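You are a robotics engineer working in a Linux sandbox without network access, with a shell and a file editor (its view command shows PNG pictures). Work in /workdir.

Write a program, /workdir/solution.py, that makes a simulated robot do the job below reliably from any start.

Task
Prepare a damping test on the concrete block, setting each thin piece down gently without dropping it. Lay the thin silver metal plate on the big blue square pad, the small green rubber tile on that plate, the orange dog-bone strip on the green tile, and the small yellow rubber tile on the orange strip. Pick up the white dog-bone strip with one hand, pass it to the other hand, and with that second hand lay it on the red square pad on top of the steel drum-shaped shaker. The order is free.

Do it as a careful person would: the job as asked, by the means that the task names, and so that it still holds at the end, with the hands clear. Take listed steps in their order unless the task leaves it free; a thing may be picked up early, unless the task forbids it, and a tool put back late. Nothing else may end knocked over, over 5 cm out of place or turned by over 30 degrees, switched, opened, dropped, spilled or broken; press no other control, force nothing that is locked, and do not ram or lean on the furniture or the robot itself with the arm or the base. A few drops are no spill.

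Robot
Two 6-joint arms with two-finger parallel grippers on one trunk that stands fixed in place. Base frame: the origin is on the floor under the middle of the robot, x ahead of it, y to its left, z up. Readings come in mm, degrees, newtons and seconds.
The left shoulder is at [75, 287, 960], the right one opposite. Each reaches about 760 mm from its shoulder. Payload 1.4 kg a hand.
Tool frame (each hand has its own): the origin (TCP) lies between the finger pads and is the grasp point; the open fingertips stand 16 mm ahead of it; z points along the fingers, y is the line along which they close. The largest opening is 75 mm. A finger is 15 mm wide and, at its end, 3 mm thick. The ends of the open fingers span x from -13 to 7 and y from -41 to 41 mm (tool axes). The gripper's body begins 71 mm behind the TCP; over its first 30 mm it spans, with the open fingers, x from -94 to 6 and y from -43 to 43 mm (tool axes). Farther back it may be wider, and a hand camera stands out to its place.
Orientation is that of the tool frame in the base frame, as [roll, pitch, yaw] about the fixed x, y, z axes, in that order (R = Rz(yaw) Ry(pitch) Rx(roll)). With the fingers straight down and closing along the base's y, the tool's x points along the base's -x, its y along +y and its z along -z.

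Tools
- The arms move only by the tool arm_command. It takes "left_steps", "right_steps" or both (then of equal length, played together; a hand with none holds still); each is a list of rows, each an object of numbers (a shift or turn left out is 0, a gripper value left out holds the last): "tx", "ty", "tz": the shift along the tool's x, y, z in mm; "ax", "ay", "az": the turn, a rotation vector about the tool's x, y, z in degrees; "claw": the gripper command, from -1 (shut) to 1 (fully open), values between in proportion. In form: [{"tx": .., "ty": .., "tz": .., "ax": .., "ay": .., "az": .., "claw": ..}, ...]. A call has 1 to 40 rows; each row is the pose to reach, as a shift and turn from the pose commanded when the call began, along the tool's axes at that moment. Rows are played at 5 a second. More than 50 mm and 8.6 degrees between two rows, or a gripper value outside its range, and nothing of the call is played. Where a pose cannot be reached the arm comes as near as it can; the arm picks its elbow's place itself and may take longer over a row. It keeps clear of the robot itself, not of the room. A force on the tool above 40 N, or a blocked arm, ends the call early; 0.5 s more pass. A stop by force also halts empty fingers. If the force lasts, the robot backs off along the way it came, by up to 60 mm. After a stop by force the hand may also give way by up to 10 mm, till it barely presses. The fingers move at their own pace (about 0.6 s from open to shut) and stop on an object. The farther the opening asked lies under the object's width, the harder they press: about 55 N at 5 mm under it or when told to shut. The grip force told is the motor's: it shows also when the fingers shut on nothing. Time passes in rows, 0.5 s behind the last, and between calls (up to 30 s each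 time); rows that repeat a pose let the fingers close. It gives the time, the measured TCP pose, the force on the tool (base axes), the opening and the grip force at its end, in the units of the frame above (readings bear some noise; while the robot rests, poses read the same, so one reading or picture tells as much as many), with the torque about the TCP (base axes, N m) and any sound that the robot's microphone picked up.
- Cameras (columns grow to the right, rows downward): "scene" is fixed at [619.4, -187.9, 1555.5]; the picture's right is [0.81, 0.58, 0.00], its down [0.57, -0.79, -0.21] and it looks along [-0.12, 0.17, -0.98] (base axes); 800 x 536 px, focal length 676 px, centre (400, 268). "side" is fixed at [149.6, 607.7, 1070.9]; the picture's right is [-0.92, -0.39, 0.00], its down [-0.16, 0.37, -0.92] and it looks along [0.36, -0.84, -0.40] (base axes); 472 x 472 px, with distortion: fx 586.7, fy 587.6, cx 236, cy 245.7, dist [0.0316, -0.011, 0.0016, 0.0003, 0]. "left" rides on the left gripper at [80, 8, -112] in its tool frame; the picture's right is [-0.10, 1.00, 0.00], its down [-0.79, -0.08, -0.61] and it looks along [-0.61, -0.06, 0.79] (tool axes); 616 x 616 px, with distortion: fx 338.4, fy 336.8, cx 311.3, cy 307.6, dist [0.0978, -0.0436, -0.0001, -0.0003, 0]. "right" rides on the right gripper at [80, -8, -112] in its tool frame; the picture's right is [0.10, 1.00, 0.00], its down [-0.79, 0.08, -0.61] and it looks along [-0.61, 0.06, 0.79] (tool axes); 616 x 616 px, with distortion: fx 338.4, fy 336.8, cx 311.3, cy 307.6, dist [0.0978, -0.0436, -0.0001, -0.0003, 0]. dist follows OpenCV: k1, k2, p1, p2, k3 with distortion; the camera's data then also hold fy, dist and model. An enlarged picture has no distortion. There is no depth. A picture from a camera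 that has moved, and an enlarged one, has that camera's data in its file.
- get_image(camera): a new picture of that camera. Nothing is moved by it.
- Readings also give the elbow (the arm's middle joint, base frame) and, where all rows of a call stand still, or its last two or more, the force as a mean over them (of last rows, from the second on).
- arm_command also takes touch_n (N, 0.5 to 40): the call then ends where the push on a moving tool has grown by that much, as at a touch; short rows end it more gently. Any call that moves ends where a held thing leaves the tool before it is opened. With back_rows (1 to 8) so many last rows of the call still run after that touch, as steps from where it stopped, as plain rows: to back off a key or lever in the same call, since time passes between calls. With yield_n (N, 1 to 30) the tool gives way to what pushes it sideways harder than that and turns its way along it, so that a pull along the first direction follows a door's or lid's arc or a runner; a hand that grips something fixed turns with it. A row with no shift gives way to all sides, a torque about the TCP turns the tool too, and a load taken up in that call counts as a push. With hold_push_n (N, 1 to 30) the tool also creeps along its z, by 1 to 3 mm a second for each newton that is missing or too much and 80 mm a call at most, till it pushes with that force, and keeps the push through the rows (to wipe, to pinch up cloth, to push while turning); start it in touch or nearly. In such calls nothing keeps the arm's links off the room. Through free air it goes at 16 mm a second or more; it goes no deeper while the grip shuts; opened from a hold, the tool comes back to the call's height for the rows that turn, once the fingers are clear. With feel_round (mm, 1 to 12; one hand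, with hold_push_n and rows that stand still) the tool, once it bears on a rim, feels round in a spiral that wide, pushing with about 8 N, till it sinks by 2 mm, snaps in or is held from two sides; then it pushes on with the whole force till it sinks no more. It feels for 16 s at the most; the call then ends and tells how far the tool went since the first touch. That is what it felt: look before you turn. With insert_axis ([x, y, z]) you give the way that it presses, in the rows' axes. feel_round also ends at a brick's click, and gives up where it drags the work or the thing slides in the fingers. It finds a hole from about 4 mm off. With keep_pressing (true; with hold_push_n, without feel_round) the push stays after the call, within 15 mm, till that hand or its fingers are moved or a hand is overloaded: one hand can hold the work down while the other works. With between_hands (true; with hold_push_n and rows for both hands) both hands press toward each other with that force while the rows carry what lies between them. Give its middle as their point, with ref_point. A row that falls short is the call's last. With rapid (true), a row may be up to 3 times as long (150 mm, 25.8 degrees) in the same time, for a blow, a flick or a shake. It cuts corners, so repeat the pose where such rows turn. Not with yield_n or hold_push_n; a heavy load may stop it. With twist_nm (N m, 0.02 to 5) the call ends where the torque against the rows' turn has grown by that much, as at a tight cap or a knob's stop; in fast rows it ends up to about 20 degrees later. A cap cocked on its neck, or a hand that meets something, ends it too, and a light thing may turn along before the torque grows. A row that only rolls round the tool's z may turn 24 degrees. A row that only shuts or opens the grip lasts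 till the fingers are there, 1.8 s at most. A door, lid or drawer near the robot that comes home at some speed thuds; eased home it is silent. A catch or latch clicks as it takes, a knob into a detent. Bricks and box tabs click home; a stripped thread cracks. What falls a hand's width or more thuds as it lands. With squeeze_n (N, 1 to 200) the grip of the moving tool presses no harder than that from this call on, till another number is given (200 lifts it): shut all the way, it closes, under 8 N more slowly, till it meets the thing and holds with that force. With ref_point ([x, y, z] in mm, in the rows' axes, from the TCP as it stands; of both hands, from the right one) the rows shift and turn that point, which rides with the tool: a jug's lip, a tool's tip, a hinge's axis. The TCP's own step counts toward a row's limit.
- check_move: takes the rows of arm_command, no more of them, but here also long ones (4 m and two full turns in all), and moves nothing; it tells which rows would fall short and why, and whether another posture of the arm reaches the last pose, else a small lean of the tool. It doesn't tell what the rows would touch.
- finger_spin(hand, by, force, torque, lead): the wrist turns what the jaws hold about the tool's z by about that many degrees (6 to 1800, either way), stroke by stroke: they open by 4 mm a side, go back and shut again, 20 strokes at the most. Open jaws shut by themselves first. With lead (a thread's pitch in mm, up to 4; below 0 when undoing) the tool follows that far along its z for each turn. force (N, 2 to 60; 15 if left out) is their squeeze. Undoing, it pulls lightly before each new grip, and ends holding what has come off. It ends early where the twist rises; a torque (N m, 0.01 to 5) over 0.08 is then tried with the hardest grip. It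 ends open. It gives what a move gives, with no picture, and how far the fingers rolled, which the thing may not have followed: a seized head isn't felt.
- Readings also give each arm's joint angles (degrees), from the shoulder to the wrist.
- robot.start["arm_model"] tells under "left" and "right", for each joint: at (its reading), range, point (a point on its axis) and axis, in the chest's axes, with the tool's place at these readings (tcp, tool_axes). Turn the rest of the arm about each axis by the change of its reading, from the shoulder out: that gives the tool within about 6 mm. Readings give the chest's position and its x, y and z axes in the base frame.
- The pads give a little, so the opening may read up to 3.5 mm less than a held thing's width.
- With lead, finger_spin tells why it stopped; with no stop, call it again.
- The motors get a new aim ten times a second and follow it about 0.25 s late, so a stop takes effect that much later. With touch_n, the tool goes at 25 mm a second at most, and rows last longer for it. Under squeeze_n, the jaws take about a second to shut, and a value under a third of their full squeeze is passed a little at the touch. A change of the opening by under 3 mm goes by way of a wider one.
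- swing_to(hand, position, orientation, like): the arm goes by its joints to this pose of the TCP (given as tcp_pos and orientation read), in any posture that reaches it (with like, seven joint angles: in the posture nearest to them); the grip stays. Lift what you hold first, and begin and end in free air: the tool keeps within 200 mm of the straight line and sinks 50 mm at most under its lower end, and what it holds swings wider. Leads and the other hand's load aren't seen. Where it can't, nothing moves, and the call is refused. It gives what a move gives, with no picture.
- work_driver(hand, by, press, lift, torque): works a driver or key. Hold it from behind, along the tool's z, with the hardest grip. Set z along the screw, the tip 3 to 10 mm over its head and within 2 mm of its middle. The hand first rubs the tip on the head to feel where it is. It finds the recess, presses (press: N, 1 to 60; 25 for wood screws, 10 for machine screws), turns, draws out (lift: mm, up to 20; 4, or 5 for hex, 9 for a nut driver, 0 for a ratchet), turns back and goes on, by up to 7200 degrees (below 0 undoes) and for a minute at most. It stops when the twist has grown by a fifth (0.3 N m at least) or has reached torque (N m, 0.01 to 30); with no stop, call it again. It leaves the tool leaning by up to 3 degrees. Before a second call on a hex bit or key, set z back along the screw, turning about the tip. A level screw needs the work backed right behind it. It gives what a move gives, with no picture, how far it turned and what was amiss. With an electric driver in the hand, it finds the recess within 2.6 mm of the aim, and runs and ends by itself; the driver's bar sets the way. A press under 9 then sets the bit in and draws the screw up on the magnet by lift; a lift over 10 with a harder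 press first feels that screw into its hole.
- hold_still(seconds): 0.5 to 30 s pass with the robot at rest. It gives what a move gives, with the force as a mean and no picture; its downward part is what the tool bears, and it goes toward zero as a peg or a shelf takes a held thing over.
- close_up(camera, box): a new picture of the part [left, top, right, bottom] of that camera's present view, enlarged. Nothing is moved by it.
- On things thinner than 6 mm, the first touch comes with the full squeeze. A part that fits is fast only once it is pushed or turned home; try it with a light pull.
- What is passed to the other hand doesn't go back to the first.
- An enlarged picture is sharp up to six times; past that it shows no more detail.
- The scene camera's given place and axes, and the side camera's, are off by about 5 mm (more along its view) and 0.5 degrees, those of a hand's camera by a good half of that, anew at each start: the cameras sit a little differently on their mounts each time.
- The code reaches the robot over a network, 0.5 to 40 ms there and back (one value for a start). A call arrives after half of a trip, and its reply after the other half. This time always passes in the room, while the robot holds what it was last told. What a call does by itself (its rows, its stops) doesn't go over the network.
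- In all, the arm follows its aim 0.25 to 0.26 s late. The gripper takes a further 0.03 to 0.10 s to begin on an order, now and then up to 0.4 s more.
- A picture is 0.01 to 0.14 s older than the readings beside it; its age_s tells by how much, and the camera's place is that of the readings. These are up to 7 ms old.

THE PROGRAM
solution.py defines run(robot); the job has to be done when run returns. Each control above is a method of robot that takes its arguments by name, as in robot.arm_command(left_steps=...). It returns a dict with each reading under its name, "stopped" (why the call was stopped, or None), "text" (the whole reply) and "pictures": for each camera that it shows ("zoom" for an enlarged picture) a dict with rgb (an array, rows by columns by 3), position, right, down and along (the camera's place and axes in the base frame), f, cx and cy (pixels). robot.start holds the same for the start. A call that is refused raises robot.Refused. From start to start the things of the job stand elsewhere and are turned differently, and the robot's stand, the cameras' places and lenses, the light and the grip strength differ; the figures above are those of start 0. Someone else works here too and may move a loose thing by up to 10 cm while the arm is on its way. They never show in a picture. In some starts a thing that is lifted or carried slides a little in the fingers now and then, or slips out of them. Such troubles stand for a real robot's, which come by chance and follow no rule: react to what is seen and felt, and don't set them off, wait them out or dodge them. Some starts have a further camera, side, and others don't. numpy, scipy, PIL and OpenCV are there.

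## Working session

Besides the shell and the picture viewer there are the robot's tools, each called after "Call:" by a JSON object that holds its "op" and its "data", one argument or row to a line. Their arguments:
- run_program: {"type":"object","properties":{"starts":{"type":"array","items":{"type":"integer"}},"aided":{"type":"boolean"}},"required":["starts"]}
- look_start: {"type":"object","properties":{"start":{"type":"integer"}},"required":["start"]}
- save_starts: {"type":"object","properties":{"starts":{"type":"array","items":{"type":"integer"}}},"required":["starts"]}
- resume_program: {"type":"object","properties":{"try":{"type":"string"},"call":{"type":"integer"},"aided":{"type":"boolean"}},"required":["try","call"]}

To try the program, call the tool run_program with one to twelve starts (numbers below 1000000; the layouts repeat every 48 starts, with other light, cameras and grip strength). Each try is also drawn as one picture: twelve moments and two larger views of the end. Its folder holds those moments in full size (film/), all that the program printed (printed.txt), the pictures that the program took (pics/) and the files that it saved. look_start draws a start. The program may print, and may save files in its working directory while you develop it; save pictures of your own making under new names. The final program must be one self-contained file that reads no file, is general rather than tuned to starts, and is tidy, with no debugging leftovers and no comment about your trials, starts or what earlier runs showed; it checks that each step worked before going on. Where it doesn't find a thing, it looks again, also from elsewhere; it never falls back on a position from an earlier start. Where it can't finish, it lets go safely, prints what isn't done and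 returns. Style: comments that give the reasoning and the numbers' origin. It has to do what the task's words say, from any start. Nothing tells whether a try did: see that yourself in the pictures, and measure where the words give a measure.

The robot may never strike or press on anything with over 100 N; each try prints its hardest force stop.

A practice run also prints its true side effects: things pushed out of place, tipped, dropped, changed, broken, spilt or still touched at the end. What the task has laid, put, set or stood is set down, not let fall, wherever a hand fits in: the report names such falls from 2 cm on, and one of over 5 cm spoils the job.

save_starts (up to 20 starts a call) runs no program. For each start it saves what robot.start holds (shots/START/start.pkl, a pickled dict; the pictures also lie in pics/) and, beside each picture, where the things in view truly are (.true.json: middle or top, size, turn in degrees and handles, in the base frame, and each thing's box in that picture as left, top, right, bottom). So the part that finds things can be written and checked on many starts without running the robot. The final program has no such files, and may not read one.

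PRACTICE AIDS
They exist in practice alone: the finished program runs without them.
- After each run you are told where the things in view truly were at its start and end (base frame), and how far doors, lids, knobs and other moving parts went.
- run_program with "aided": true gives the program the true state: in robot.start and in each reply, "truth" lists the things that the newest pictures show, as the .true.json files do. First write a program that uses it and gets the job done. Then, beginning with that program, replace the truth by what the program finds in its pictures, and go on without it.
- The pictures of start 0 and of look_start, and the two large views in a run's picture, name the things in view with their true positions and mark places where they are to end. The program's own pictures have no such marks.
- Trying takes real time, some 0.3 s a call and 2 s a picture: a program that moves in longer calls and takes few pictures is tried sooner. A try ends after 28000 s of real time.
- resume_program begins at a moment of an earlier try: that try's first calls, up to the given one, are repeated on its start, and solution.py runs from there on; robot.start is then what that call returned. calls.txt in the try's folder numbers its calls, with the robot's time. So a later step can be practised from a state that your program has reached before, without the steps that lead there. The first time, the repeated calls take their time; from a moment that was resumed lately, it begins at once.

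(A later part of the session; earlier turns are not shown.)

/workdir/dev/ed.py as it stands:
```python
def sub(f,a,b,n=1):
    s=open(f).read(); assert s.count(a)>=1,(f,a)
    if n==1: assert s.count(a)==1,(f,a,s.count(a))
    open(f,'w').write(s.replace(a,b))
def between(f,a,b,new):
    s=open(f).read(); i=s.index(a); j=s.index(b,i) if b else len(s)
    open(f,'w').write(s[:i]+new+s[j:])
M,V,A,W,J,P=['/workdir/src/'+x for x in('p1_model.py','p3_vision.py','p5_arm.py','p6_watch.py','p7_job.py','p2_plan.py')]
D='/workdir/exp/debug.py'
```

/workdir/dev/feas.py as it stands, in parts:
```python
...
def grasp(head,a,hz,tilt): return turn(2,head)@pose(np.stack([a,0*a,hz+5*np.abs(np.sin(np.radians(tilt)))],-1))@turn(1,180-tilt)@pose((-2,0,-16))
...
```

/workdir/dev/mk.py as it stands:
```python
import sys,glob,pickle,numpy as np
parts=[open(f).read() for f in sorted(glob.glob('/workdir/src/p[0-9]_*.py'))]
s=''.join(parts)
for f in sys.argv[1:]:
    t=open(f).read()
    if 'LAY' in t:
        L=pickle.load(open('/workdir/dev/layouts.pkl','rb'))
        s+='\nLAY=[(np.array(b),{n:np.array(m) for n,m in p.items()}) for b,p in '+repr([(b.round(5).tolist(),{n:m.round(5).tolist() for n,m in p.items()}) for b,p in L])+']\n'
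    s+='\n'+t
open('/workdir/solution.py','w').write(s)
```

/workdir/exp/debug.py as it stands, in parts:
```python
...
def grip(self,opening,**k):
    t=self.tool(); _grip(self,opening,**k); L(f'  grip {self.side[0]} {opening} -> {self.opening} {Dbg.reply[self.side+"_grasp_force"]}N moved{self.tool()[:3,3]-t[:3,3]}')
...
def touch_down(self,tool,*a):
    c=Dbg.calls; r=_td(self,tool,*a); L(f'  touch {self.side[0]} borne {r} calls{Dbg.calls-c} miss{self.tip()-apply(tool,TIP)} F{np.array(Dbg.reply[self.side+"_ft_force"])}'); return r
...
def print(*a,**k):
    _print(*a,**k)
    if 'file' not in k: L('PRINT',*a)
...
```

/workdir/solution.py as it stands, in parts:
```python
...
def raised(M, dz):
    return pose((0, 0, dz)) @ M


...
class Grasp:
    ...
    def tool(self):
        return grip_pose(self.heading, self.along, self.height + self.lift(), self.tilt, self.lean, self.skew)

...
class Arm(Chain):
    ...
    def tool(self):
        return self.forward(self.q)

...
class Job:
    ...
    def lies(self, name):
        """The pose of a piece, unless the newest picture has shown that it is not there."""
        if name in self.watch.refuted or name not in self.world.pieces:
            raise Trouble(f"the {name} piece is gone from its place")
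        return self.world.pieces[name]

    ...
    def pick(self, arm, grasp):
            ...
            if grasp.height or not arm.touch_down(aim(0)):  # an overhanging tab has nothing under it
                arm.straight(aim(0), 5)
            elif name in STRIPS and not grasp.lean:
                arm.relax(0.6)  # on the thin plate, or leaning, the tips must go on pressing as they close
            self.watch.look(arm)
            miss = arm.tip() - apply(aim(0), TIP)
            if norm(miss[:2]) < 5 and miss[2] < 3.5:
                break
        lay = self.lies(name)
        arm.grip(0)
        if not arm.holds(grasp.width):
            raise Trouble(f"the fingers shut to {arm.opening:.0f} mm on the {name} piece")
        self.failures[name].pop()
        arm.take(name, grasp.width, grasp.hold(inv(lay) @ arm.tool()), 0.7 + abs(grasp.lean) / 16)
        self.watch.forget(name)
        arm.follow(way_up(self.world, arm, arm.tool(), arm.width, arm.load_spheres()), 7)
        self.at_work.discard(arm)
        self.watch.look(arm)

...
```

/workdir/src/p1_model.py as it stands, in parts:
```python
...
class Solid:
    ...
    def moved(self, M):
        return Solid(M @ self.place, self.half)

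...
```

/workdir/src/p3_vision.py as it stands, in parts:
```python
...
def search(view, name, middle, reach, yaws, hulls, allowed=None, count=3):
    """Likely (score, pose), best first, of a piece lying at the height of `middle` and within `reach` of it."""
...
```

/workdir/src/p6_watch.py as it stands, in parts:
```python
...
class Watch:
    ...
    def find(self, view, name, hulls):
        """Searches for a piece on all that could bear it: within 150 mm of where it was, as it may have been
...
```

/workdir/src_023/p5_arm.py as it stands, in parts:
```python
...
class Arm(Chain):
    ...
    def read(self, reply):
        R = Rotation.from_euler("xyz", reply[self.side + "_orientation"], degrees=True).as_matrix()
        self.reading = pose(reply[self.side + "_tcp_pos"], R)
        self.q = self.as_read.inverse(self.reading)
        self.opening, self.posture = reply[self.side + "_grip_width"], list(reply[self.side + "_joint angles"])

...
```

```bash
cd /workdir/dev && python3 - <<'E'
from ed import *
sub(J,'''        lay = self.lies(name)
        arm.grip(0)
''','''        lay = self.lies(name)
        if abs(grasp.lean) > 10:  # the open hand stands on one fingertip; nearly shut, it can sink 1 mm deeper
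            arm.grip(grasp.width + 5)
            arm.touch_down(raised(arm.tool(), -1))
        arm.grip(0)
''')
E
cd .. && python3 dev/mk.py && for n in 601 653 1549 1675; do sed -n "${n}p" solution.py; done; awk 'length>122{print FNR": "$0}' solution.py; python3 dev/mk.py exp/debug.py
```

```text
            corners[1:, 1:3] += scatter * (shared + 0.7 * rng.normal(size=(len(corners) - 1, 2, 6))) * (50, 50, 45, 12, 2, 7)
    back, aside, up, tilt = (a.ravel() for a in np.meshgrid((0, 30, 60, 100), (-60, -30, 0, 30, 60), (40, 55, 80, 120), (0, 15)))
            items.append(Item("board", raised(self.world.bench, BLOCK_TOP), self.doubt["board"] + spread(1.5, 1.5, 0, 0, 0, 0.4)))
        return plan_path(self.world, arm, arm.tool(), tool, max(arm.opening, arm.gape), arm.load_spheres(), arm.partner.body())
537:                     m = np.minimum.reduce([m, arm.room(q) / 15] + [x / 22 for x in world.gaps(arm, q, w, skip=("white",))])
601:             corners[1:, 1:3] += scatter * (shared + 0.7 * rng.normal(size=(len(corners) - 1, 2, 6))) * (50, 50, 45, 12, 2, 7)
604:             wanted = np.minimum(30, np.minimum(ends[:, :, 0] + 0.15 * way, ends[:, :, 1] + 0.15 * (way[:, -1:] - way)) - 2)
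653:     back, aside, up, tilt = (a.ravel() for a in np.meshgrid((0, 30, 60, 100), (-60, -30, 0, 30, 60), (40, 55, 80, 120), (0, 15)))
673:         score = np.where((gap > 25) & (free > 3), np.minimum(gap, 45) + np.minimum(free, 40) / 2 + down / 5 - far / 25, -99)
1549:             items.append(Item("board", raised(self.world.bench, BLOCK_TOP), self.doubt["board"] + spread(1.5, 1.5, 0, 0, 0, 0.4)))
1675:         return plan_path(self.world, arm, arm.tool(), tool, max(arm.opening, arm.gape), arm.load_spheres(), arm.partner.body())
```

Call:
{"op": "run_program", "data": {
  "starts": [536,584,511,514,517,519,520,525]
}}

```text
start 536: the program ran to its end; ended at 285 s after 145 calls; force stops 0; side effects: none; picture: runs/030_start536/film.png
truly, at the start (base frame, mm): shim middle [508.0, -153.0, 551.0], turned -90.0 degrees; impact pad middle [441.0, -88.0, 560.0], turned 62.0 degrees; rubber sample middle [389.0, 34.0, 558.0], turned 151.0 degrees; tensile coupon middle [521.0, 118.0, 553.0], turned -130.0 degrees; tensile coupon middle [460.0, 134.0, 553.0], turned 46.0 degrees; impact pad middle [665.0, 0.0, 896.0], turned -45.0 degrees; rubber sample middle [467.0, 7.0, 580.0], turned -45.0 degrees; right wing middle [289.0, 528.0, 979.0], turned to 0.0 degrees (shut -5.0, open 5.0)
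truly, at the end (base frame, mm): shim middle [442.0, -87.0, 571.0], turned -30.0 degrees; impact pad middle [441.0, -88.0, 560.0], turned 62.0 degrees; rubber sample middle [440.0, -90.0, 580.0], turned 120.0 degrees; tensile coupon middle [440.0, -91.0, 591.0], turned 130.0 degrees; tensile coupon middle [666.0, 3.0, 909.0], turned -149.0 degrees; impact pad middle [665.0, 0.0, 896.0], turned -45.0 degrees; rubber sample middle [441.0, -92.0, 602.0], turned -138.0 degrees; right wing middle [289.0, 528.0, 979.0], turned to 0.0 degrees (shut -5.0, open 5.0); specimen shaker table middle [670.0, 0.0, 868.0], slid to -0.0 (shut -5.0, open 5.0)
truly, parts that move: right wing turns from -5 (shut) to 5 (open) degrees: 0 at the start, 0 to 0 on the way, 0 at the end; grey cooling blower speed dial turns from 0 (shut) to 100 (open) degrees: 0 at the start, 0 to 0 on the way, 0 at the end; specimen shaker table slides from -5 (shut) to 5 (open) mm: -0 at the start, -0.1 to -0 on the way, -0 at the end; right aileron turns from -20 (shut) to 20 (open) degrees: -0 at the start, -0 to -0 on the way, -0 at the end; sweep controller power switch turns from 0 (shut) to 44 (open) degrees: -0 at the start, -0 to -0 on the way, -0 at the end; sweep controller level dial turns from 0 (shut) to 100 (open) degrees: 0 at the start, 0 to 0 on the way, 0 at the end
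Done: the stack stands on the blue pad and the white strip lies on the red pad.
calls 145 looks 49 cpu 73

start 584: the program ran to its end; ended at 290 s after 146 calls; force stops 0; side effects: none; picture: runs/030_start584/film.png
truly, at the start (base frame, mm): shim middle [508.0, -153.0, 551.0], turned -90.0 degrees; impact pad middle [441.0, -88.0, 560.0], turned 62.0 degrees; rubber sample middle [389.0, 34.0, 558.0], turned 151.0 degrees; tensile coupon middle [521.0, 118.0, 553.0], turned -130.0 degrees; tensile coupon middle [460.0, 134.0, 553.0], turned 46.0 degrees; impact pad middle [665.0, 0.0, 896.0], turned -45.0 degrees; rubber sample middle [467.0, 7.0, 580.0], turned -45.0 degrees; right wing middle [289.0, 528.0, 979.0], turned to 0.0 degrees (shut -5.0, open 5.0)
truly, at the end (base frame, mm): shim middle [441.0, -87.0, 571.0], turned -30.0 degrees; impact pad middle [441.0, -88.0, 560.0], turned 62.0 degrees; rubber sample middle [442.0, -86.0, 580.0], turned -148.0 degrees; tensile coupon middle [444.0, -87.0, 591.0], turned 141.0 degrees; tensile coupon middle [667.0, 2.0, 909.0], turned -149.0 degrees; impact pad middle [665.0, 0.0, 896.0], turned -45.0 degrees; rubber sample middle [446.0, -88.0, 602.0], turned -126.0 degrees; right wing middle [289.0, 528.0, 979.0], turned to 0.0 degrees (shut -5.0, open 5.0); specimen shaker table middle [670.0, 0.0, 868.0], slid to -0.0 (shut -5.0, open 5.0)
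truly, parts that move: right wing turns from -5 (shut) to 5 (open) degrees: 0 at the start, 0 to 0 on the way, 0 at the end; specimen shaker table slides from -5 (shut) to 5 (open) mm: -0 at the start, -0.1 to -0 on the way, -0 at the end; sweep controller power switch turns from 0 (shut) to 44 (open) degrees: -0 at the start, -0 to -0 on the way, -0 at the end; sweep controller level dial turns from 0 (shut) to 100 (open) degrees: 0 at the start, 0 to 0 on the way, 0 at the end
Done: the stack stands on the blue pad and the white strip lies on the red pad.
calls 146 looks 49 cpu 73

start 511: the program ran to its end; ended at 315 s after 170 calls; force stops 0; side effects: none; picture: runs/030_start511/film.png
truly, at the start (base frame, mm): shim middle [588.0, -157.0, 551.0], turned -11.0 degrees; impact pad middle [491.0, -53.0, 560.0], turned -45.0 degrees; rubber sample middle [448.0, 3.0, 558.0], turned 43.0 degrees; tensile coupon middle [629.0, 198.0, 553.0], turned -118.0 degrees; tensile coupon middle [510.0, 108.0, 553.0], turned -34.0 degrees; impact pad middle [735.0, 0.0, 896.0], turned -45.0 degrees; rubber sample middle [537.0, 7.0, 580.0], turned -45.0 degrees; right wing middle [360.0, 528.0, 979.0], turned to 0.0 degrees (shut -5.0, open 5.0)
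truly, at the end (base frame, mm): shim middle [494.0, -52.0, 571.0], turned 30.0 degrees; impact pad middle [492.0, -53.0, 560.0], turned -45.0 degrees; rubber sample middle [494.0, -53.0, 580.0], turned -60.0 degrees; tensile coupon middle [496.0, -54.0, 591.0], turned 140.0 degrees; tensile coupon middle [739.0, 0.0, 909.0], turned -140.0 degrees; impact pad middle [735.0, 0.0, 896.0], turned -45.0 degrees; rubber sample middle [498.0, -53.0, 602.0], turned -130.0 degrees; right wing middle [360.0, 528.0, 979.0], turned to 0.0 degrees (shut -5.0, open 5.0)
truly, parts that move: right wing turns from -5 (shut) to 5 (open) degrees: 0 at the start, 0 to 0 on the way, 0 at the end; specimen shaker table slides from -5 (shut) to 5 (open) mm: -0 at the start, -0.1 to -0 on the way, -0 at the end; grey cooling blower speed dial turns from 0 (shut) to 100 (open) degrees: 0 at the start, 0 to 0 on the way, 0 at the end; right aileron turns from -20 (shut) to 20 (open) degrees: -0 at the start, -0 to -0 on the way, -0 at the end; sweep controller power switch turns from 0 (shut) to 44 (open) degrees: -0 at the start, -0 to -0 on the way, -0 at the end; sweep controller level dial turns from 0 (shut) to 100 (open) degrees: 0 at the start, 0 to 0 on the way, 0 at the end
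Done: the stack stands on the blue pad and the white strip lies on the red pad.
calls 170 looks 55 cpu 71

start 514: the program ran to its end; ended at 350 s after 179 calls; force stops 0; side effects: none; picture: runs/030_start514/film.png
truly, at the start (base frame, mm): shim middle [391.0, -154.0, 551.0], turned -141.0 degrees; impact pad middle [395.0, 0.0, 560.0], turned -91.0 degrees; rubber sample middle [442.0, 135.0, 558.0], turned -154.0 degrees; tensile coupon middle [644.0, 125.0, 553.0], turned -88.0 degrees; tensile coupon middle [550.0, 145.0, 553.0], turned 0.0 degrees; impact pad middle [620.0, -120.0, 896.0], turned -90.0 degrees; rubber sample middle [485.0, 25.0, 580.0], turned -90.0 degrees; specimen shaker table middle [623.0, -124.0, 868.0], slid to -0.0 (shut -5.0, open 5.0)
truly, at the end (base frame, mm): shim middle [396.0, 0.0, 571.0], turned -131.0 degrees; impact pad middle [395.0, 0.0, 560.0], turned -91.0 degrees; rubber sample middle [398.0, -2.0, 580.0], turned -130.0 degrees; tensile coupon middle [401.0, -2.0, 591.0], turned -40.0 degrees; tensile coupon middle [623.0, -119.0, 909.0], turned -171.0 degrees; impact pad middle [620.0, -120.0, 896.0], turned -90.0 degrees; rubber sample middle [404.0, -3.0, 602.0], turned -124.0 degrees; sweep controller power switch middle [402.0, -456.0, 616.0], turned to -0.0 degrees (shut 0.0, open 44.0); sweep controller level dial middle [407.0, -530.0, 619.0], turned to 0.0 degrees (shut 0.0, open 100.0); right wing middle [728.0, 519.0, 979.0], turned to 0.0 degrees (shut -5.0, open 5.0); specimen shaker table middle [623.0, -124.0, 868.0], slid to -0.0 (shut -5.0, open 5.0); sweep controller start button middle [412.0, -604.0, 617.0], slid to -0.0 (shut 0.0, open 3.0)
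truly, parts that move: specimen shaker table slides from -5 (shut) to 5 (open) mm: -0 at the start, -0.3 to -0 on the way, -0 at the end; sweep controller power switch turns from 0 (shut) to 44 (open) degrees: -0 at the start, -0 to -0 on the way, -0 at the end; sweep controller level dial turns from 0 (shut) to 100 (open) degrees: 0 at the start, 0 to 0 on the way, 0 at the end; sweep controller start button slides from 0 (shut) to 3 (open) mm: -0 at the start, -0 to -0 on the way, -0 at the end; grey cooling blower speed dial turns from 0 (shut) to 100 (open) degrees: 0 at the start, 0 to 0 on the way, 0 at the end; right wing turns from -5 (shut) to 5 (open) degrees: 0 at the start, 0 to 0 on the way, 0 at the end; right aileron turns from -20 (shut) to 20 (open) degrees: -0 at the start, -0 to -0 on the way, -0 at the end
Done: the stack stands on the blue pad and the white strip lies on the red pad.
calls 179 looks 58 cpu 88

start 517: the program ran to its end; ended at 316 s after 172 calls; force stops 0; side effects: none; picture: runs/030_start517/film.png
truly, at the start (base frame, mm): shim middle [590.0, -229.0, 551.0], turned 16.0 degrees; impact pad middle [402.0, -42.0, 560.0], turned -52.0 degrees; rubber sample middle [327.0, 23.0, 558.0], turned 76.0 degrees; tensile coupon middle [535.0, 183.0, 553.0], turned -98.0 degrees; tensile coupon middle [398.0, 124.0, 553.0], turned -141.0 degrees; impact pad middle [665.0, 0.0, 896.0], turned -45.0 degrees; rubber sample middle [467.0, 7.0, 580.0], turned -45.0 degrees; right wing middle [289.0, 528.0, 979.0], turned to 0.0 degrees (shut -5.0, open 5.0)
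truly, at the end (base frame, mm): shim middle [401.0, -41.0, 571.0], turned 41.0 degrees; impact pad middle [402.0, -41.0, 560.0], turned -52.0 degrees; rubber sample middle [403.0, -44.0, 580.0], turned 46.0 degrees; tensile coupon middle [405.0, -48.0, 591.0], turned -30.0 degrees; tensile coupon middle [667.0, 3.0, 909.0], turned 40.0 degrees; impact pad middle [665.0, 0.0, 896.0], turned -45.0 degrees; rubber sample middle [409.0, -50.0, 602.0], turned -116.0 degrees; right wing middle [289.0, 528.0, 979.0], turned to 0.0 degrees (shut -5.0, open 5.0); right aileron middle [586.0, 419.0, 966.0], turned to -0.0 degrees (shut -20.0, open 20.0); specimen shaker table middle [670.0, 0.0, 868.0], slid to -0.0 (shut -5.0, open 5.0)
truly, parts that move: right wing turns from -5 (shut) to 5 (open) degrees: 0 at the start, 0 to 0 on the way, 0 at the end; specimen shaker table slides from -5 (shut) to 5 (open) mm: -0 at the start, -0.1 to -0 on the way, -0 at the end; sweep controller power switch turns from 0 (shut) to 44 (open) degrees: -0 at the start, -0 to -0 on the way, -0 at the end; right aileron turns from -20 (shut) to 20 (open) degrees: -0 at the start, -0 to -0 on the way, -0 at the end; sweep controller level dial turns from 0 (shut) to 100 (open) degrees: 0 at the start, 0 to 0 on the way, 0 at the end; sweep controller start button slides from 0 (shut) to 3 (open) mm: -0 at the start, -0 to -0 on the way, -0 at the end; grey cooling blower speed dial turns from 0 (shut) to 100 (open) degrees: 0 at the start, 0 to 0 on the way, 0 at the end
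Done: the stack stands on the blue pad and the white strip lies on the red pad.
calls 172 looks 53 cpu 71

start 519: the program ran to its end; ended at 297 s after 153 calls; force stops 0; side effects: none; picture: runs/030_start519/film.png
truly, at the start (base frame, mm): shim middle [520.0, -174.0, 551.0], turned -29.0 degrees; impact pad middle [430.0, -76.0, 560.0], turned 22.0 degrees; rubber sample middle [390.0, 21.0, 558.0], turned 121.0 degrees; tensile coupon middle [545.0, 168.0, 553.0], turned -125.0 degrees; tensile coupon middle [489.0, 205.0, 553.0], turned -115.0 degrees; impact pad middle [665.0, 0.0, 896.0], turned -45.0 degrees; rubber sample middle [467.0, 7.0, 580.0], turned -45.0 degrees; right wing middle [289.0, 528.0, 979.0], turned to 0.0 degrees (shut -5.0, open 5.0); right aileron middle [586.0, 419.0, 966.0], turned to -0.0 degrees (shut -20.0, open 20.0); specimen shaker table middle [670.0, 0.0, 868.0], slid to -0.0 (shut -5.0, open 5.0)
truly, at the end (base frame, mm): shim middle [430.0, -75.0, 571.0], turned 0.0 degrees; impact pad middle [430.0, -76.0, 560.0], turned 22.0 degrees; rubber sample middle [428.0, -77.0, 580.0], turned 30.0 degrees; tensile coupon middle [430.0, -80.0, 591.0], turned 140.0 degrees; tensile coupon middle [667.0, 2.0, 909.0], turned 30.0 degrees; impact pad middle [665.0, 0.0, 896.0], turned -45.0 degrees; rubber sample middle [432.0, -82.0, 602.0], turned -130.0 degrees; right wing middle [289.0, 528.0, 979.0], turned to 0.0 degrees (shut -5.0, open 5.0); specimen shaker table middle [670.0, 0.0, 868.0], slid to -0.1 (shut -5.0, open 5.0)
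truly, parts that move: right wing turns from -5 (shut) to 5 (open) degrees: 0 at the start, 0 to 0 on the way, 0 at the end; right aileron turns from -20 (shut) to 20 (open) degrees: -0 at the start, -0 to -0 on the way, -0 at the end; specimen shaker table slides from -5 (shut) to 5 (open) mm: -0 at the start, -0.1 to -0 on the way, -0.1 at the end; sweep controller power switch turns from 0 (shut) to 44 (open) degrees: -0 at the start, -0 to -0 on the way, -0 at the end; sweep controller level dial turns from 0 (shut) to 100 (open) degrees: 0 at the start, 0 to 0 on the way, 0 at the end; grey cooling blower speed dial turns from 0 (shut) to 100 (open) degrees: 0 at the start, 0 to 0 on the way, 0 at the end
Done: the stack stands on the blue pad and the white strip lies on the red pad.
calls 153 looks 50 cpu 72

start 520: the program ran to its end; ended at 295 s after 146 calls; force stops 0; side effects: none; picture: runs/030_start520/film.png
truly, at the start (base frame, mm): shim middle [540.0, -164.0, 551.0], turned -101.0 degrees; impact pad middle [421.0, -53.0, 560.0], turned -45.0 degrees; rubber sample middle [351.0, 66.0, 558.0], turned 11.0 degrees; tensile coupon middle [542.0, 168.0, 553.0], turned 61.0 degrees; tensile coupon middle [453.0, 165.0, 553.0], turned 45.0 degrees; impact pad middle [665.0, 0.0, 896.0], turned -45.0 degrees; rubber sample middle [467.0, 7.0, 580.0], turned -45.0 degrees; right wing middle [289.0, 528.0, 979.0], turned to 0.0 degrees (shut -5.0, open 5.0); right aileron middle [587.0, 419.0, 966.0], turned to -0.0 degrees (shut -20.0, open 20.0); specimen shaker table middle [670.0, -1.0, 868.0], slid to -0.0 (shut -5.0, open 5.0)
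truly, at the end (base frame, mm): shim middle [386.0, -10.0, 571.0], turned 40.0 degrees; impact pad middle [386.0, -8.0, 560.0], turned -41.0 degrees; rubber sample middle [388.0, -12.0, 580.0], turned 51.0 degrees; tensile coupon middle [390.0, -16.0, 591.0], turned 141.0 degrees; tensile coupon middle [666.0, 2.0, 909.0], turned -149.0 degrees; impact pad middle [665.0, 0.0, 896.0], turned -45.0 degrees; rubber sample middle [391.0, -16.0, 602.0], turned -130.0 degrees; right wing middle [289.0, 528.0, 979.0], turned to 0.0 degrees (shut -5.0, open 5.0); specimen shaker table middle [670.0, -1.0, 868.0], slid to -0.0 (shut -5.0, open 5.0)
truly, parts that move: right wing turns from -5 (shut) to 5 (open) degrees: 0 at the start, 0 to 0 on the way, 0 at the end; right aileron turns from -20 (shut) to 20 (open) degrees: -0 at the start, -0 to -0 on the way, -0 at the end; specimen shaker table slides from -5 (shut) to 5 (open) mm: -0 at the start, -0.1 to -0 on the way, -0 at the end; grey cooling blower speed dial turns from 0 (shut) to 100 (open) degrees: 0 at the start, 0 to 0 on the way, 0 at the end; sweep controller power switch turns from 0 (shut) to 44 (open) degrees: -0 at the start, -0 to -0 on the way, -0 at the end; sweep controller level dial turns from 0 (shut) to 100 (open) degrees: 0 at the start, 0 to 0 on the way, 0 at the end
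Done: the stack stands on the blue pad and the white strip lies on the red pad.
calls 146 looks 49 cpu 75

start 525: the program ran to its end; ended at 291 s after 148 calls; force stops 0; side effects: none; picture: runs/030_start525/film.png
truly, at the start (base frame, mm): shim middle [526.0, -103.0, 551.0], turned -97.0 degrees; impact pad middle [403.0, -44.0, 560.0], turned 52.0 degrees; rubber sample middle [325.0, 40.0, 558.0], turned 177.0 degrees; tensile coupon middle [529.0, 147.0, 553.0], turned 59.0 degrees; tensile coupon middle [428.0, 138.0, 553.0], turned 45.0 degrees; impact pad middle [665.0, 0.0, 896.0], turned -45.0 degrees; rubber sample middle [467.0, 7.0, 580.0], turned -45.0 degrees; right wing middle [289.0, 528.0, 979.0], turned to 0.0 degrees (shut -5.0, open 5.0); right aileron middle [587.0, 419.0, 966.0], turned to -0.0 degrees (shut -20.0, open 20.0); specimen shaker table middle [670.0, -1.0, 868.0], slid to -0.0 (shut -5.0, open 5.0)
truly, at the end (base frame, mm): shim middle [402.0, -45.0, 571.0], turned -139.0 degrees; impact pad middle [403.0, -44.0, 560.0], turned 52.0 degrees; rubber sample middle [401.0, -48.0, 580.0], turned -140.0 degrees; tensile coupon middle [402.0, -49.0, 591.0], turned 131.0 degrees; tensile coupon middle [669.0, 0.0, 909.0], turned -149.0 degrees; impact pad middle [665.0, 0.0, 896.0], turned -45.0 degrees; rubber sample middle [401.0, -48.0, 602.0], turned -139.0 degrees; right wing middle [289.0, 528.0, 979.0], turned to 0.0 degrees (shut -5.0, open 5.0); specimen shaker table middle [670.0, -1.0, 868.0], slid to -0.0 (shut -5.0, open 5.0)
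truly, parts that move: right wing turns from -5 (shut) to 5 (open) degrees: 0 at the start, 0 to 0 on the way, 0 at the end; right aileron turns from -20 (shut) to 20 (open) degrees: -0 at the start, -0 to -0 on the way, -0 at the end; specimen shaker table slides from -5 (shut) to 5 (open) mm: -0 at the start, -0 to -0 on the way, -0 at the end; grey cooling blower speed dial turns from 0 (shut) to 100 (open) degrees: 0 at the start, 0 to 0 on the way, 0 at the end; sweep controller power switch turns from 0 (shut) to 44 (open) degrees: -0 at the start, -0 to -0 on the way, -0 at the end
Done: the stack stands on the blue pad and the white strip lies on the red pad.
calls 148 looks 49 cpu 71
```

```bash
cd /workdir && python3 dev/an.py 030 | cut -c1-800; python3 - <<'E'
import glob,re,numpy as np
for f in sorted(glob.glob('runs/030_start*/trace.txt')):
    L=open(f).read().split('\n')
    for i,l in enumerate(L):
        if '== pick' in l:
            g=eval(l[l.find('{'):])
            if abs(g['lean'])>=10:
                out=[]
                for m in L[i+1:i+60]:
                    if '==' in m: break
                    k=re.search(r'grip . (\S+) -> ([\d.]+) ([\d.]+)N moved(.*)',m)
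                    if k: out.append(f'w{k[2]} {k[4]}')
                    if 'touch' in m: out.append('T'+re.search(r'calls\d miss\[.*?\]',m)[0])
                    k=re.search(r'\*or([\d.]+).*dhold(\[.*?\]).*lev(\[.*?\])',m)
                    if k: out.append(f'{k[2]}')
                if len(out)>1: print(f.split('/')[1][9:],int(g['tilt']),int(g['lean']),int(g['skew']),*out)
E
```

```text
030_start511 wL-47/30 H0.7/z625/-48/65 pR0/25 gR0/20 oL-8/25/l-16 yR0/50
      pick-or:touch x2 | lay-ye:touch x4
030_start514 wL-47/40 H1.0/z625/-48/35 pR0/5 gL0/15 oL0/60/k20 oL47/15 yL-7/45/k-10
      @13 pick-wh grip l 0 -> 22.9 52.0N moved[ 2.7 -1.2  0.7] | @105 pick-or borne True calls3 miss[ 1.7 -0.7 -1.8] F[-6.5  0.1   | @133 pick-or borne False calls5 miss[ -0.2  -0.9 -11.1] F[-3.7  2 | look56S ye->2mm,7d
030_start517 wL-47/30 H0.8/z625/-48/50 pR0/15 gR0/15 oL16/10/l16 yL0/50/k-10
      @43 lay-wh borne True calls3 miss[ 1.3  0.1 -1.3] F[0.8 1.3 1.5 | @90 lay-gr borne True calls3 miss[-1.9 -0.7 -1. ] F[ 0.3 -1.    | @104 pick-or borne True calls3 miss[ 0.2 -1.9 -1.2] F[-6.6  2.2   | @109 pick-or grip l 0 -> 6.7 60.4N moved[ 3.4 -1.1  0.8] | pick-or:touch x2 | @121 lay-or borne True calls3 miss[ 4.  -3.8  4.1] F[-5.2  5.    | @130 lay-or borne True calls2 miss[ 3.  -4.4  1.3] F[-6.4  6.9   | look41S gr->1mm,5d | lay-or:touch x2 | @156 lay-ye borne True calls2 miss[ 2.6 -3.4  1.2] F[-1.9  2.4   | lay-ye:touch x2
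030_start519 wL-47/30 H0.8/z625/-48/50 pR0/5 gR0/15 oL-16/20/l-16 yL-7/50
      @10 pick-wh borne True calls3 miss[-0.1  0.3 -1.2] F[-4.3  1.9   | @54 pick-pl borne True calls3 miss[-3.2 -0.3 -1. ] F[-7.1 -1.5   | @105 pick-or borne True calls3 miss[-1.2  0.5 -1. ] F[-5.8  0.7   | @107 pick-or grip l 13.0 -> 12.9 0.1N moved[ 3.  -0.8 -0.4] | pick-or:touch x2 | @133 pick-ye grip l 0 -> 43.3 51.8N moved[ 3.  -3.4  5.4] | look43 pick-ye held 0.1 | look44S pick-ye dhold[-1.8 -0.   5.5  0.5  0.1 -0.5]
030_start520 wL-47/30 H0.8/z625/-54/45 pR0/0/k10 gL0/15 oL16/10/l16 yL-7/50
      @12 pick-wh grip l 0 -> 23.1 51.9N moved[ 4.5 -2.   1.1] | look11S bl->59mm,4d | look12S lay-wh held 0.5 | @56 pick-pl grip r 0 -> 28.8 51.4N moved[ 5.4  0.8 -0.2] | @68 lay-pl borne True calls3 miss[-1.3 -1.1 -1.4] F[-4.4 -4.1   | pick-or:touch x2 | @132 lay-ye path least7 0.4s kind0 ends7,32
030_start525 wL-47/30 H0.8/z625/-48/50 pR0/40 gR0/15 oL16/15/l16 yL0/50/k-10
      @10 pick-wh borne True calls3 miss[ 0.4 -0.2 -1.2] F[-4.2  2.8   | @13 pick-wh grip l 0 -> 22.7 52.8N moved[ 3.  -0.4  0.3] | @101 pick-or borne True calls3 miss[-1.   0.7 -1.6] F[-6.2  1.4   | @103 pick-or grip l 13.0 -> 12.9 0.1N moved[ 4.4 -0.5 -1.1] | pick-or:touch x2 | @132 lay-ye path least6 0.5s kind0 ends6,35
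030_start536 wL-47/30 H0.8/z625/-48/50 pR0/0 gR0/15 oL16/25/l-16/k-10 yL0/50/k-10
      @64 lay-pl borne True calls3 miss[ 0.1  1.2 -1.2] F[-8.8 -3.4   | pick-or:touch x2 | @130 lay-ye path least7 0.6s kind0 ends7,35
030_start584 wL-47/30 H0.8/z625/-48/50 pR0/0 gR0/15 oL16/25/l-16/k-10 yL0/50/k-10
      @103 pick-or grip l 13.0 -> 12.9 0.2N moved[ 3.2 -0.9 -0.7] | look35 pick-or dhold[ 0.1 -0.7  1.   1.1  2.8  3.3] | pick-or:touch x2
511 25 -16 0 Tcalls2 miss[-0.1  0.6  0.9] w12.7 [ 1.1  1.1 -0. ] Tcalls2 miss[0.3 0.2 0.7] w6.9 [1.2 0.2 1.2] [1.7 0.3 1.7 0.8 0.2 0.7]
517 10 16 0 Tcalls3 miss[ 0.2 -1.9 -1.2] w12.8 [-0.1 -0.2 -1.1] Tcalls2 miss[0.2 0.4 1.1] w6.7 [ 3.4 -1.1  0.8] [-0.6 -0.1  2.1 -0.2  2.3 -0.6]
519 20 -16 0 Tcalls3 miss[-1.2  0.5 -1. ] w12.9 [ 3.  -0.8 -0.4] Tcalls2 miss[0.8 0.  0.6] w7.2 [-0.   0.1 -0. ] [ 0.2  0.4 -0.1  0.6  0.6  0.8]
520 10 16 0 Tcalls3 miss[ 0.5 -1.1 -0.9] w13.0 [-0.1 -0.8 -0.6] Tcalls2 miss[0.1 0.1 0.8] w7.1 [ 1.6 -0.2  0.8] [-0.2 -0.2  0.9 -0.2  0.7 -0.8]
525 15 16 0 Tcalls3 miss[-1.   0.7 -1.6] w12.9 [ 4.4 -0.5 -1.1] Tcalls2 miss[-0.3 -0.3  0.8] w7.0 [-0.2  0.5 -0. ] [ 0.6 -0.2 -0.1  0.9  0.6 -0.7]
536 25 -16 -10 Tcalls2 miss[-0.1 -0.7  0.5] w12.7 [ 1.1 -0.   0.3] Tcalls2 miss[-0.   0.5 -0.2] w6.8 [ 0.7 -0.4  0.1] [-0.6 -0.4  0.9  1.1  0.9  2.2]
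584 25 -16 -10 Tcalls2 miss[-1.6 -0.5  0.2] w12.9 [ 3.2 -0.9 -0.7] Tcalls2 miss[0.2 0.1 1. ] w6.8 [ 1.6 -0.3  0.9] [ 0.1 -0.7  1.   1.1  2.8  3.3]
```

```bash
cd /workdir && show(){ awk -v a=$2 -v b=$3 '{n=substr($0,2,3)+0} n>=a&&n<=b' runs/030_start$1/trace.txt | grep -v "path least" | sed -E 's/^\[ *([0-9]+) +[0-9.]+\]/\1/; s/ +/ /g; s/ [0-9.]+s$//; s/lag\[.*//' | cut -c1-230; echo; }; show 514 108 126; show 517 115 134
```

```text
108 grip l 0 -> 7.0 52.3N moved[ 1. -1.2 1. ]
109 move l len30 miss[-3.5 0.8 -3.1][ 0.3 0.2 -0.5] F[-3.4 -0.5 0.9] w7.0
110 look35 l ye0.4/0.4 bo0.9/0.4 *or0.9/0.7 tip[651.1 124.4 576. ] d[ 3.1 -1.7 0.5 0.1 0.1 -0.2] dhold[ 0.1 -0.1 -0. -0. -0.6 -0.6] off[245.8 130.5 -14.8] lev[0.7 0.1]
110 == lay orange left
111 move l len320 miss[-1.1 1.4 -1.1][ 0.4 0.2 -0.1] F[-0.7 1. -0.9] w7.0
112 look36S l bl0.9/0.7 ye0.9/1.0 pl0.6/0.4 gr1.0/0.7 bo0.9/0.2 *or1.0/0.5 tip[410.1 -0.4 619. ] d[ 0.6 6.3 -0.7 -0.5 -0.2 -0.2] dhold[-1.1 -0. 0.8 0.1 0.5 -0.3] off[ 5.6 5. 29.1] lev[-0.4 0.4]
113 move l len23 miss[ 3.5 -1.1 2.4][-0.4 -0.4 0.3] F[-0.2 -1.7 -1.5] w7.0
114 look37 l bl0.9/0.7 ye0.9/0.9 pl0.8/0.4 gr0.9/0.7 bo0.8/0.1 *or1.0/0.5 tip[408.2 -5.9 598.5] d[-0.3 -0. 0.2 -0. -0. 0. ] dhold[-0.8 0. 0.1 0.1 0.1 0. ] off[ 4. -1.2 8.7] lev[-0.4 -0.4]
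115 move l len5 miss[-1.2 1. -1.9][-0. 0.4 -0.3] F[-1.4 -0.1 -2. ] w7.0
116 move l len2 miss[-0.5 -0.5 -0.3][ 0.3 -0. 0.1] F[-0.6 -0.2 -0.5] w7.0
117 move l len5 miss[ 2.1 -1.4 0.6][-0.2 -0.5 0.2] F[ 0. -0.3 2.3] w7.0
118 touch l borne True calls2 miss[ 1.9 -1.6 0.2] F[-1.7 1. 5.6]
119 relax l by[ 1.4 -0.5 1.1] 
120 look38 l bl0.9/0.7 ye0.9/0.9 pl0.7/0.4 gr0.9/0.4 *or1.0/0.5 tip[407.1 -6.2 590.3] d[ 0.2 -0.6 0.2 0.1 0. -0. ] dhold[-0.5 0. 0.4 0.1 0.4 0. ] off[ 3. -2.1 1. ] lev[-1.2 -0.5]
121 grip l 18.0 -> 17.6 0.1N moved[-0.9 -1.1 0.2]
122 move l len40 miss[ 0.5 -0.5 1.2][-0. -0.1 0.1] F[ 0.8 -0.2 -0.2] w17.6
123 look39S l bl1.0/0.4 ye0.9/0.9 pl0.7/0.3 gr0.9/0.6 or0.9/1.0 bo1.0/0.2 tip[407.1 -6.4 631.3] d[-0.3 0.4 -0.4 -0.1 0. 0. ] or->[409.7 -14.4 588. ][-7.9 0.3 0. 0. 0. 1.1]
123 == pick orange left {'heading': 180.0, 'along': 47.0, 'tilt': 15.0, 'lean': 0.0, 'skew': 0.0, 'opening': 37.0}
124 move l len184 miss[ 1.5 -0.2 -0.7][-0.2 -0.3 -0.2] F[ 2.1 -2. -1. ] w36.9
125 look40S l bl0.9/0.8 ye0.8/1.0 pl0.6/0.3 gr0.9/0.8 or1.0/1.0 bo1.0/0.3 tip[416.6 -24.6 622.5] d[ 2.3 1.1 4.4 -0.1 0.1 -0.1]
126 move l len37 miss[ 2. -1.2 2.7][-0.2 -0.1 -0.1] F[-3. 3.8 1.4] w36.9

115 look37 l bl1.0/0.6 ye0.8/1.0 pl0.9/0.3 gr0.9/0.6 *or1.0/0.6 tip[418.6 -51.3 594.8] d[-0.2 -0.5 0.3 -0.1 -0. -0.1] dhold[ 0. -0.1 0.7 -0. 0.7 0.1] off[ 1.4 -1.8 8.4] lev[-1. 0.2]
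116 move l len4 miss[ 1.1 -1.9 0.5][ 0.2 -0.4 -0.2] F[-1.5 1.8 1.2] w6.5
117 move l len2 miss[-0.5 -1.5 1.6][ 0.1 -0.1 0.3] F[ 6.7 -7.8 -5.1] w6.5
118 move l len2 miss[ 1.8 -2.1 0.3][ 0.2 -0.8 0. ] F[ 0.5 -1.6 -1.8] w6.5
119 move l len6 miss[ 3.7 -3.9 4.8][ 0.3 -0.8 0. ] F[-1. 1.2 2.4] w6.5
121 touch l borne True calls3 miss[ 4. -3.8 4.1] F[-5.2 5. 5.4]
122 relax l by[ 0.1 -1.4 1.4] 
123 look38 l bl1.0/0.7 ye0.8/1.0 pl1.0/0.3 gr0.6/0.7 *or1.0/0.6 tip[422.3 -54. 592.4] d[-1.1 1.1 -0.7 -0. -0.1 -0.1] dhold[ 0. -0. 0.2 0.1 0.1 0.1] off[ 5. -4.4 6.2] lev[-0.8 0.3]
124 move l len8 miss[0.5 0.1 0.8][-0.1 -0.1 0. ] F[-3.6 3.5 2.1] w6.5
125 look39 l bl1.0/0.6 ye0.8/1.0 pl1.0/0.3 gr0.8/0.6 *or1.0/0.6 tip[417.2 -48.6 597.4] d[ 0.4 0.6 0.5 -0.1 0. -0. ] dhold[-0. -0. 0.3 0.1 0.5 0. ] off[-0. 1.2 11.7] lev[-0.4 -0. ]
126 move l len3 miss[-0.1 2.8 -2.2][-0.1 -0.1 0.1] F[-3.3 2.2 2.5] w6.5
127 move l len3 miss[-2.1 1.1 -0.9][0. 0.4 0.1] F[0.3 0. 0.1] w6.5
128 move l len2 miss[ 1.4 0.2 -2.1][ 0.1 -0.4 -0.1] F[-0.5 0.3 0.3] w6.6
129 move l len3 miss[ 1.5 -3.3 1.9][ 0.2 -0.7 0.1] F[ 1.9 -0.4 1.9] w6.6
130 touch l borne True calls2 miss[ 3. -4.4 1.3] F[-6.4 6.9 5. ]
131 relax l by[1.3 0.1 0.6] 
132 look40 l bl1.0/0.7 ye0.8/1.0 pl0.9/0.3 gr0.4/0.7 *or1.0/0.6 tip[421.3 -54.3 591.7] d[-0.4 -0.2 0. 0.1 0. -0. ] dhold[ 0. -0. -0.1 0.2 -0.1 0. ] off[ 3.9 -4.5 5.8] lev[-0.9 0.6]
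133 grip l 18.0 -> 17.6 0.0N moved[-0.2 0.3 0.4]
134 move l len40 miss[-1.8 2.2 -1.4][-0.1 0.7 -0. ] F[0.4 0.8 0.1] w17.6
```

```bash
cd /workdir && show(){ awk -v a=$2 -v b=$3 '{n=substr($0,2,3)+0} n>=a&&n<=b' runs/030_start$1/trace.txt | grep -v "path least" | sed -E 's/^\[ *([0-9]+) +[0-9.]+\]/\1/; s/ +/ /g; s/ [0-9.]+s$//; s/lag\[.*//' | cut -c1-230; echo; }; show 511 133 166 | grep -v -E "move|relax"; show 519 126 137
```

```text
134 look44S r bl1.0/0.6 pl1.0/0.3 gr0.9/0.7 or1.0/1.0 bo1.0/0.2 *ye1.0/0.9 tip[501. -42.6 625. ] d[ 0.3 0.3 1.8 -0. 0.2 0.3] dhold[-0.2 0. 0.1 -0. -0.2 -0.1] off[-0.4 1.5 27.1] lev[-0.4 0.4]
136 look45 r bl1.0/0.6 pl0.9/0.3 gr0.8/0.7 or1.0/0.5 bo1.0/0.1 *ye0.9/0.9 tip[500.7 -44.2 603.8] d[ 0.3 -0.2 0. -0. -0. 0. ] dhold[ 0. 0. 0. -0. 0. -0.1] off[-0.7 -0.1 6. ] lev[-0.1 0. ]
140 touch r borne True calls2 miss[ 1.5 -0.6 -0. ] F[-1.9 -2.5 5. ]
142 look46 r bl1.0/0.6 pl0.7/0.3 gr0.7/0.6 or1.0/0.5 bo1.0/0.1 *ye0.9/0.9 tip[503.2 -42.5 598.4] d[ 0.2 0.2 -0.6 -0.1 0. 0. ] dhold[ 0. -0. 0.3 -0. 1. -0. ] off[1.9 1.5 0.9] lev[-0.8 0.8]
144 look47 r bl1.0/0.6 pl0.7/0.3 gr0.8/0.6 or0.9/0.5 bo1.0/0.1 *ye0.9/0.9 tip[499.7 -44.6 602.3] d[-0.3 -0.1 0.6 0. -0.1 0.1] dhold[-0. -0. -0.3 -0. -0.9 -0.1] off[-1.7 -0.6 4.5] lev[ 0.6 -0. ]
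147 touch r borne True calls2 miss[-0.5 0.6 0.1] F[-4.1 -4.2 4.8]
149 look48 r bl1.0/0.6 pl0.7/0.3 gr0.7/0.5 or1.0/0.5 bo1.0/0.1 *ye1.0/0.9 tip[501.6 -41.2 599.2] d[ 0.9 -0.2 -0.4 -0. -0. -0.1] dhold[-0.1 0. 0.3 -0. 0.9 0. ] off[-0. 2.8 1.7] lev[-0.9 0.2]
151 look49 r bl1.0/0.6 pl0.7/0.3 gr0.8/0.7 or0.9/0.5 bo1.0/0.1 *ye0.9/0.9 tip[499. -45.8 602.6] d[-0.2 0. -0.3 -0. -0.1 -0. ] dhold[ 0.1 -0. -0.3 0. -0.9 -0. ] off[-2.6 -1.9 4.8] lev[ 0.9 -0.3]
154 touch r borne True calls2 miss[ 1.7 1.7 -0.2] F[-2.6 -2.8 4. ]
156 look50 r bl1.0/0.6 pl0.7/0.3 gr0.7/0.5 or1.0/0.5 bo1.0/0.1 *ye0.9/0.9 tip[503.2 -40.9 598.9] d[-0.1 0.1 0.2 0. -0.1 0. ] dhold[-0. -0. 0.3 -0. 0.9 -0. ] off[1.6 3.1 1.4] lev[-0.7 0.7]
158 look51 r bl1.0/0.6 pl0.6/0.3 gr0.7/0.6 or0.9/0.5 bo1.0/0.1 *ye0.9/0.9 tip[500.5 -44.6 601.5] d[-0.2 -0.3 0. 0. -0. -0. ] dhold[ 0. -0. -0.3 -0. -0.9 -0. ] off[-1.2 -0.7 3.7] lev[ 0.8 -0. ]
163 touch r borne True calls2 miss[ 2.5 -0.2 0.1] F[-3.6 -4. 5. ]
165 look52 r bl1.0/0.6 pl0.7/0.3 gr0.7/0.5 or1.0/0.5 bo1.0/0.1 *ye0.9/0.9 tip[503.6 -42.5 598.5] d[ 0.9 0.2 -0.5 -0.1 -0. -0.1] dhold[-0. -0. 0.3 -0. 1. -0. ] off[1.9 1.4 1.1] lev[-0.7 0.3]

126 move l len364 miss[-0.8 1.3 -1.6][-0.1 0.1 0.3] F[-4.4 8.2 2.9] w56.6
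127 look40S l bl0.9/0.3 ye1.0/1.0 pl0.7/0.3 gr0.6/0.8 or0.9/0.9 tip[444.8 -10.3 615.1] d[-1.5 -1.2 0.3 0.1 -0. -0.4]
128 move l len34 miss[ 0.1 -2.8 2.4][ 0.1 0.3 -0.1] F[-5.6 8.9 5.3] w56.6
129 look41 l bl0.8/0.1 ye1.0/1.0 gr0.7/0.5 or0.9/0.8 tip[464.9 7.6 600.9] d[ 0.3 0.5 0.5 -0.1 0. 0.1]
130 move l len4 miss[-1.3 -0.3 -0.9][ 0. -0.1 0.3] F[-4.5 8.5 2.9] w56.6
131 move l len21 miss[-2. 1.8 -3.3][-0.2 0. 0.1] F[ 2.5 -3. -2.4] w56.6
132 look42 l bl1.0/0.2 ye0.5/0.4 pl0.3/0.3 gr0.7/0.3 or1.0/0.7 tip[462.4 12.9 572.4] d[-0.2 1. 0.3 0. -0.1 -0. ]
133 grip l 0 -> 43.3 51.8N moved[ 3. -3.4 5.4]
134 move l len30 miss[-3. 4.3 -3.9][-0.6 -0. 0.5] F[-1.4 2. 0.7] w43.3
135 look43 l gr0.7/0.4 or1.0/0.7 *ye0.1/0.8 tip[462.4 12.3 604.1] d[-0.2 -0.5 -0.1 0. -0. -0. ] RIVAL[-1.5 0. 5.5 0.5 0.1 -0.4] dhold[-0. 0. -0. 0. 0. 0.] fits(6, 0) off[35.3 90. 4.3] lev[0. 0.3]
136 move l len25 miss[-1.4 1.8 -1. ][-0.3 0. 0.5] F[-2.1 4.5 0.9] w43.3
137 look44S l gr0.9/0.3 or1.0/0.5 bo1.0/0.2 *ye0.9/0.8 tip[460.7 13.3 628.7] d[-0.6 -0.4 -0.5 0. -0. -0.1] dhold[-1.8 -0. 5.5 0.5 0.1 -0.5] fits(2, 1) off[32.3 89.7 34.4] lev[-0.1 1.2]
137 == lay yellow left
```

```bash
cd /workdir && python3 dev/mk.py && wc -l solution.py && awk 'length>122 {print FILENAME": "FNR": "$0}' solution.py; cat dev/ed.py; cat dev/mk.py
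```

```text
2065 solution.py
solution.py: 537:                     m = np.minimum.reduce([m, arm.room(q) / 15] + [x / 22 for x in world.gaps(arm, q, w, skip=("white",))])
solution.py: 601:             corners[1:, 1:3] += scatter * (shared + 0.7 * rng.normal(size=(len(corners) - 1, 2, 6))) * (50, 50, 45, 12, 2, 7)
solution.py: 604:             wanted = np.minimum(30, np.minimum(ends[:, :, 0] + 0.15 * way, ends[:, :, 1] + 0.15 * (way[:, -1:] - way)) - 2)
solution.py: 653:     back, aside, up, tilt = (a.ravel() for a in np.meshgrid((0, 30, 60, 100), (-60, -30, 0, 30, 60), (40, 55, 80, 120), (0, 15)))
solution.py: 673:         score = np.where((gap > 25) & (free > 3), np.minimum(gap, 45) + np.minimum(free, 40) / 2 + down / 5 - far / 25, -99)
solution.py: 1549:             items.append(Item("board", raised(self.world.bench, BLOCK_TOP), self.doubt["board"] + spread(1.5, 1.5, 0, 0, 0, 0.4)))
solution.py: 1675:         return plan_path(self.world, arm, arm.tool(), tool, max(arm.opening, arm.gape), arm.load_spheres(), arm.partner.body())
def sub(f,a,b,n=1):
    s=open(f).read(); assert s.count(a)>=1,(f,a)
    if n==1: assert s.count(a)==1,(f,a,s.count(a))
    open(f,'w').write(s.replace(a,b))
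def between(f,a,b,new):
    s=open(f).read(); i=s.index(a); j=s.index(b,i) if b else len(s)
    open(f,'w').write(s[:i]+new+s[j:])
M,V,A,W,J,P=['/workdir/src/'+x for x in('p1_model.py','p3_vision.py','p5_arm.py','p6_watch.py','p7_job.py','p2_plan.py')]
D='/workdir/exp/debug.py'
import sys,glob,pickle,numpy as np
parts=[open(f).read() for f in sorted(glob.glob('/workdir/src/p[0-9]_*.py'))]
s=''.join(parts)
for f in sys.argv[1:]:
    t=open(f).read()
    if 'LAY' in t:
        L=pickle.load(open('/workdir/dev/layouts.pkl','rb'))
        s+='\nLAY=[(np.array(b),{n:np.array(m) for n,m in p.items()}) for b,p in '+repr([(b.round(5).tolist(),{n:m.round(5).tolist() for n,m in p.items()}) for b,p in L])+']\n'
    s+='\n'+t
open('/workdir/solution.py','w').write(s)
```

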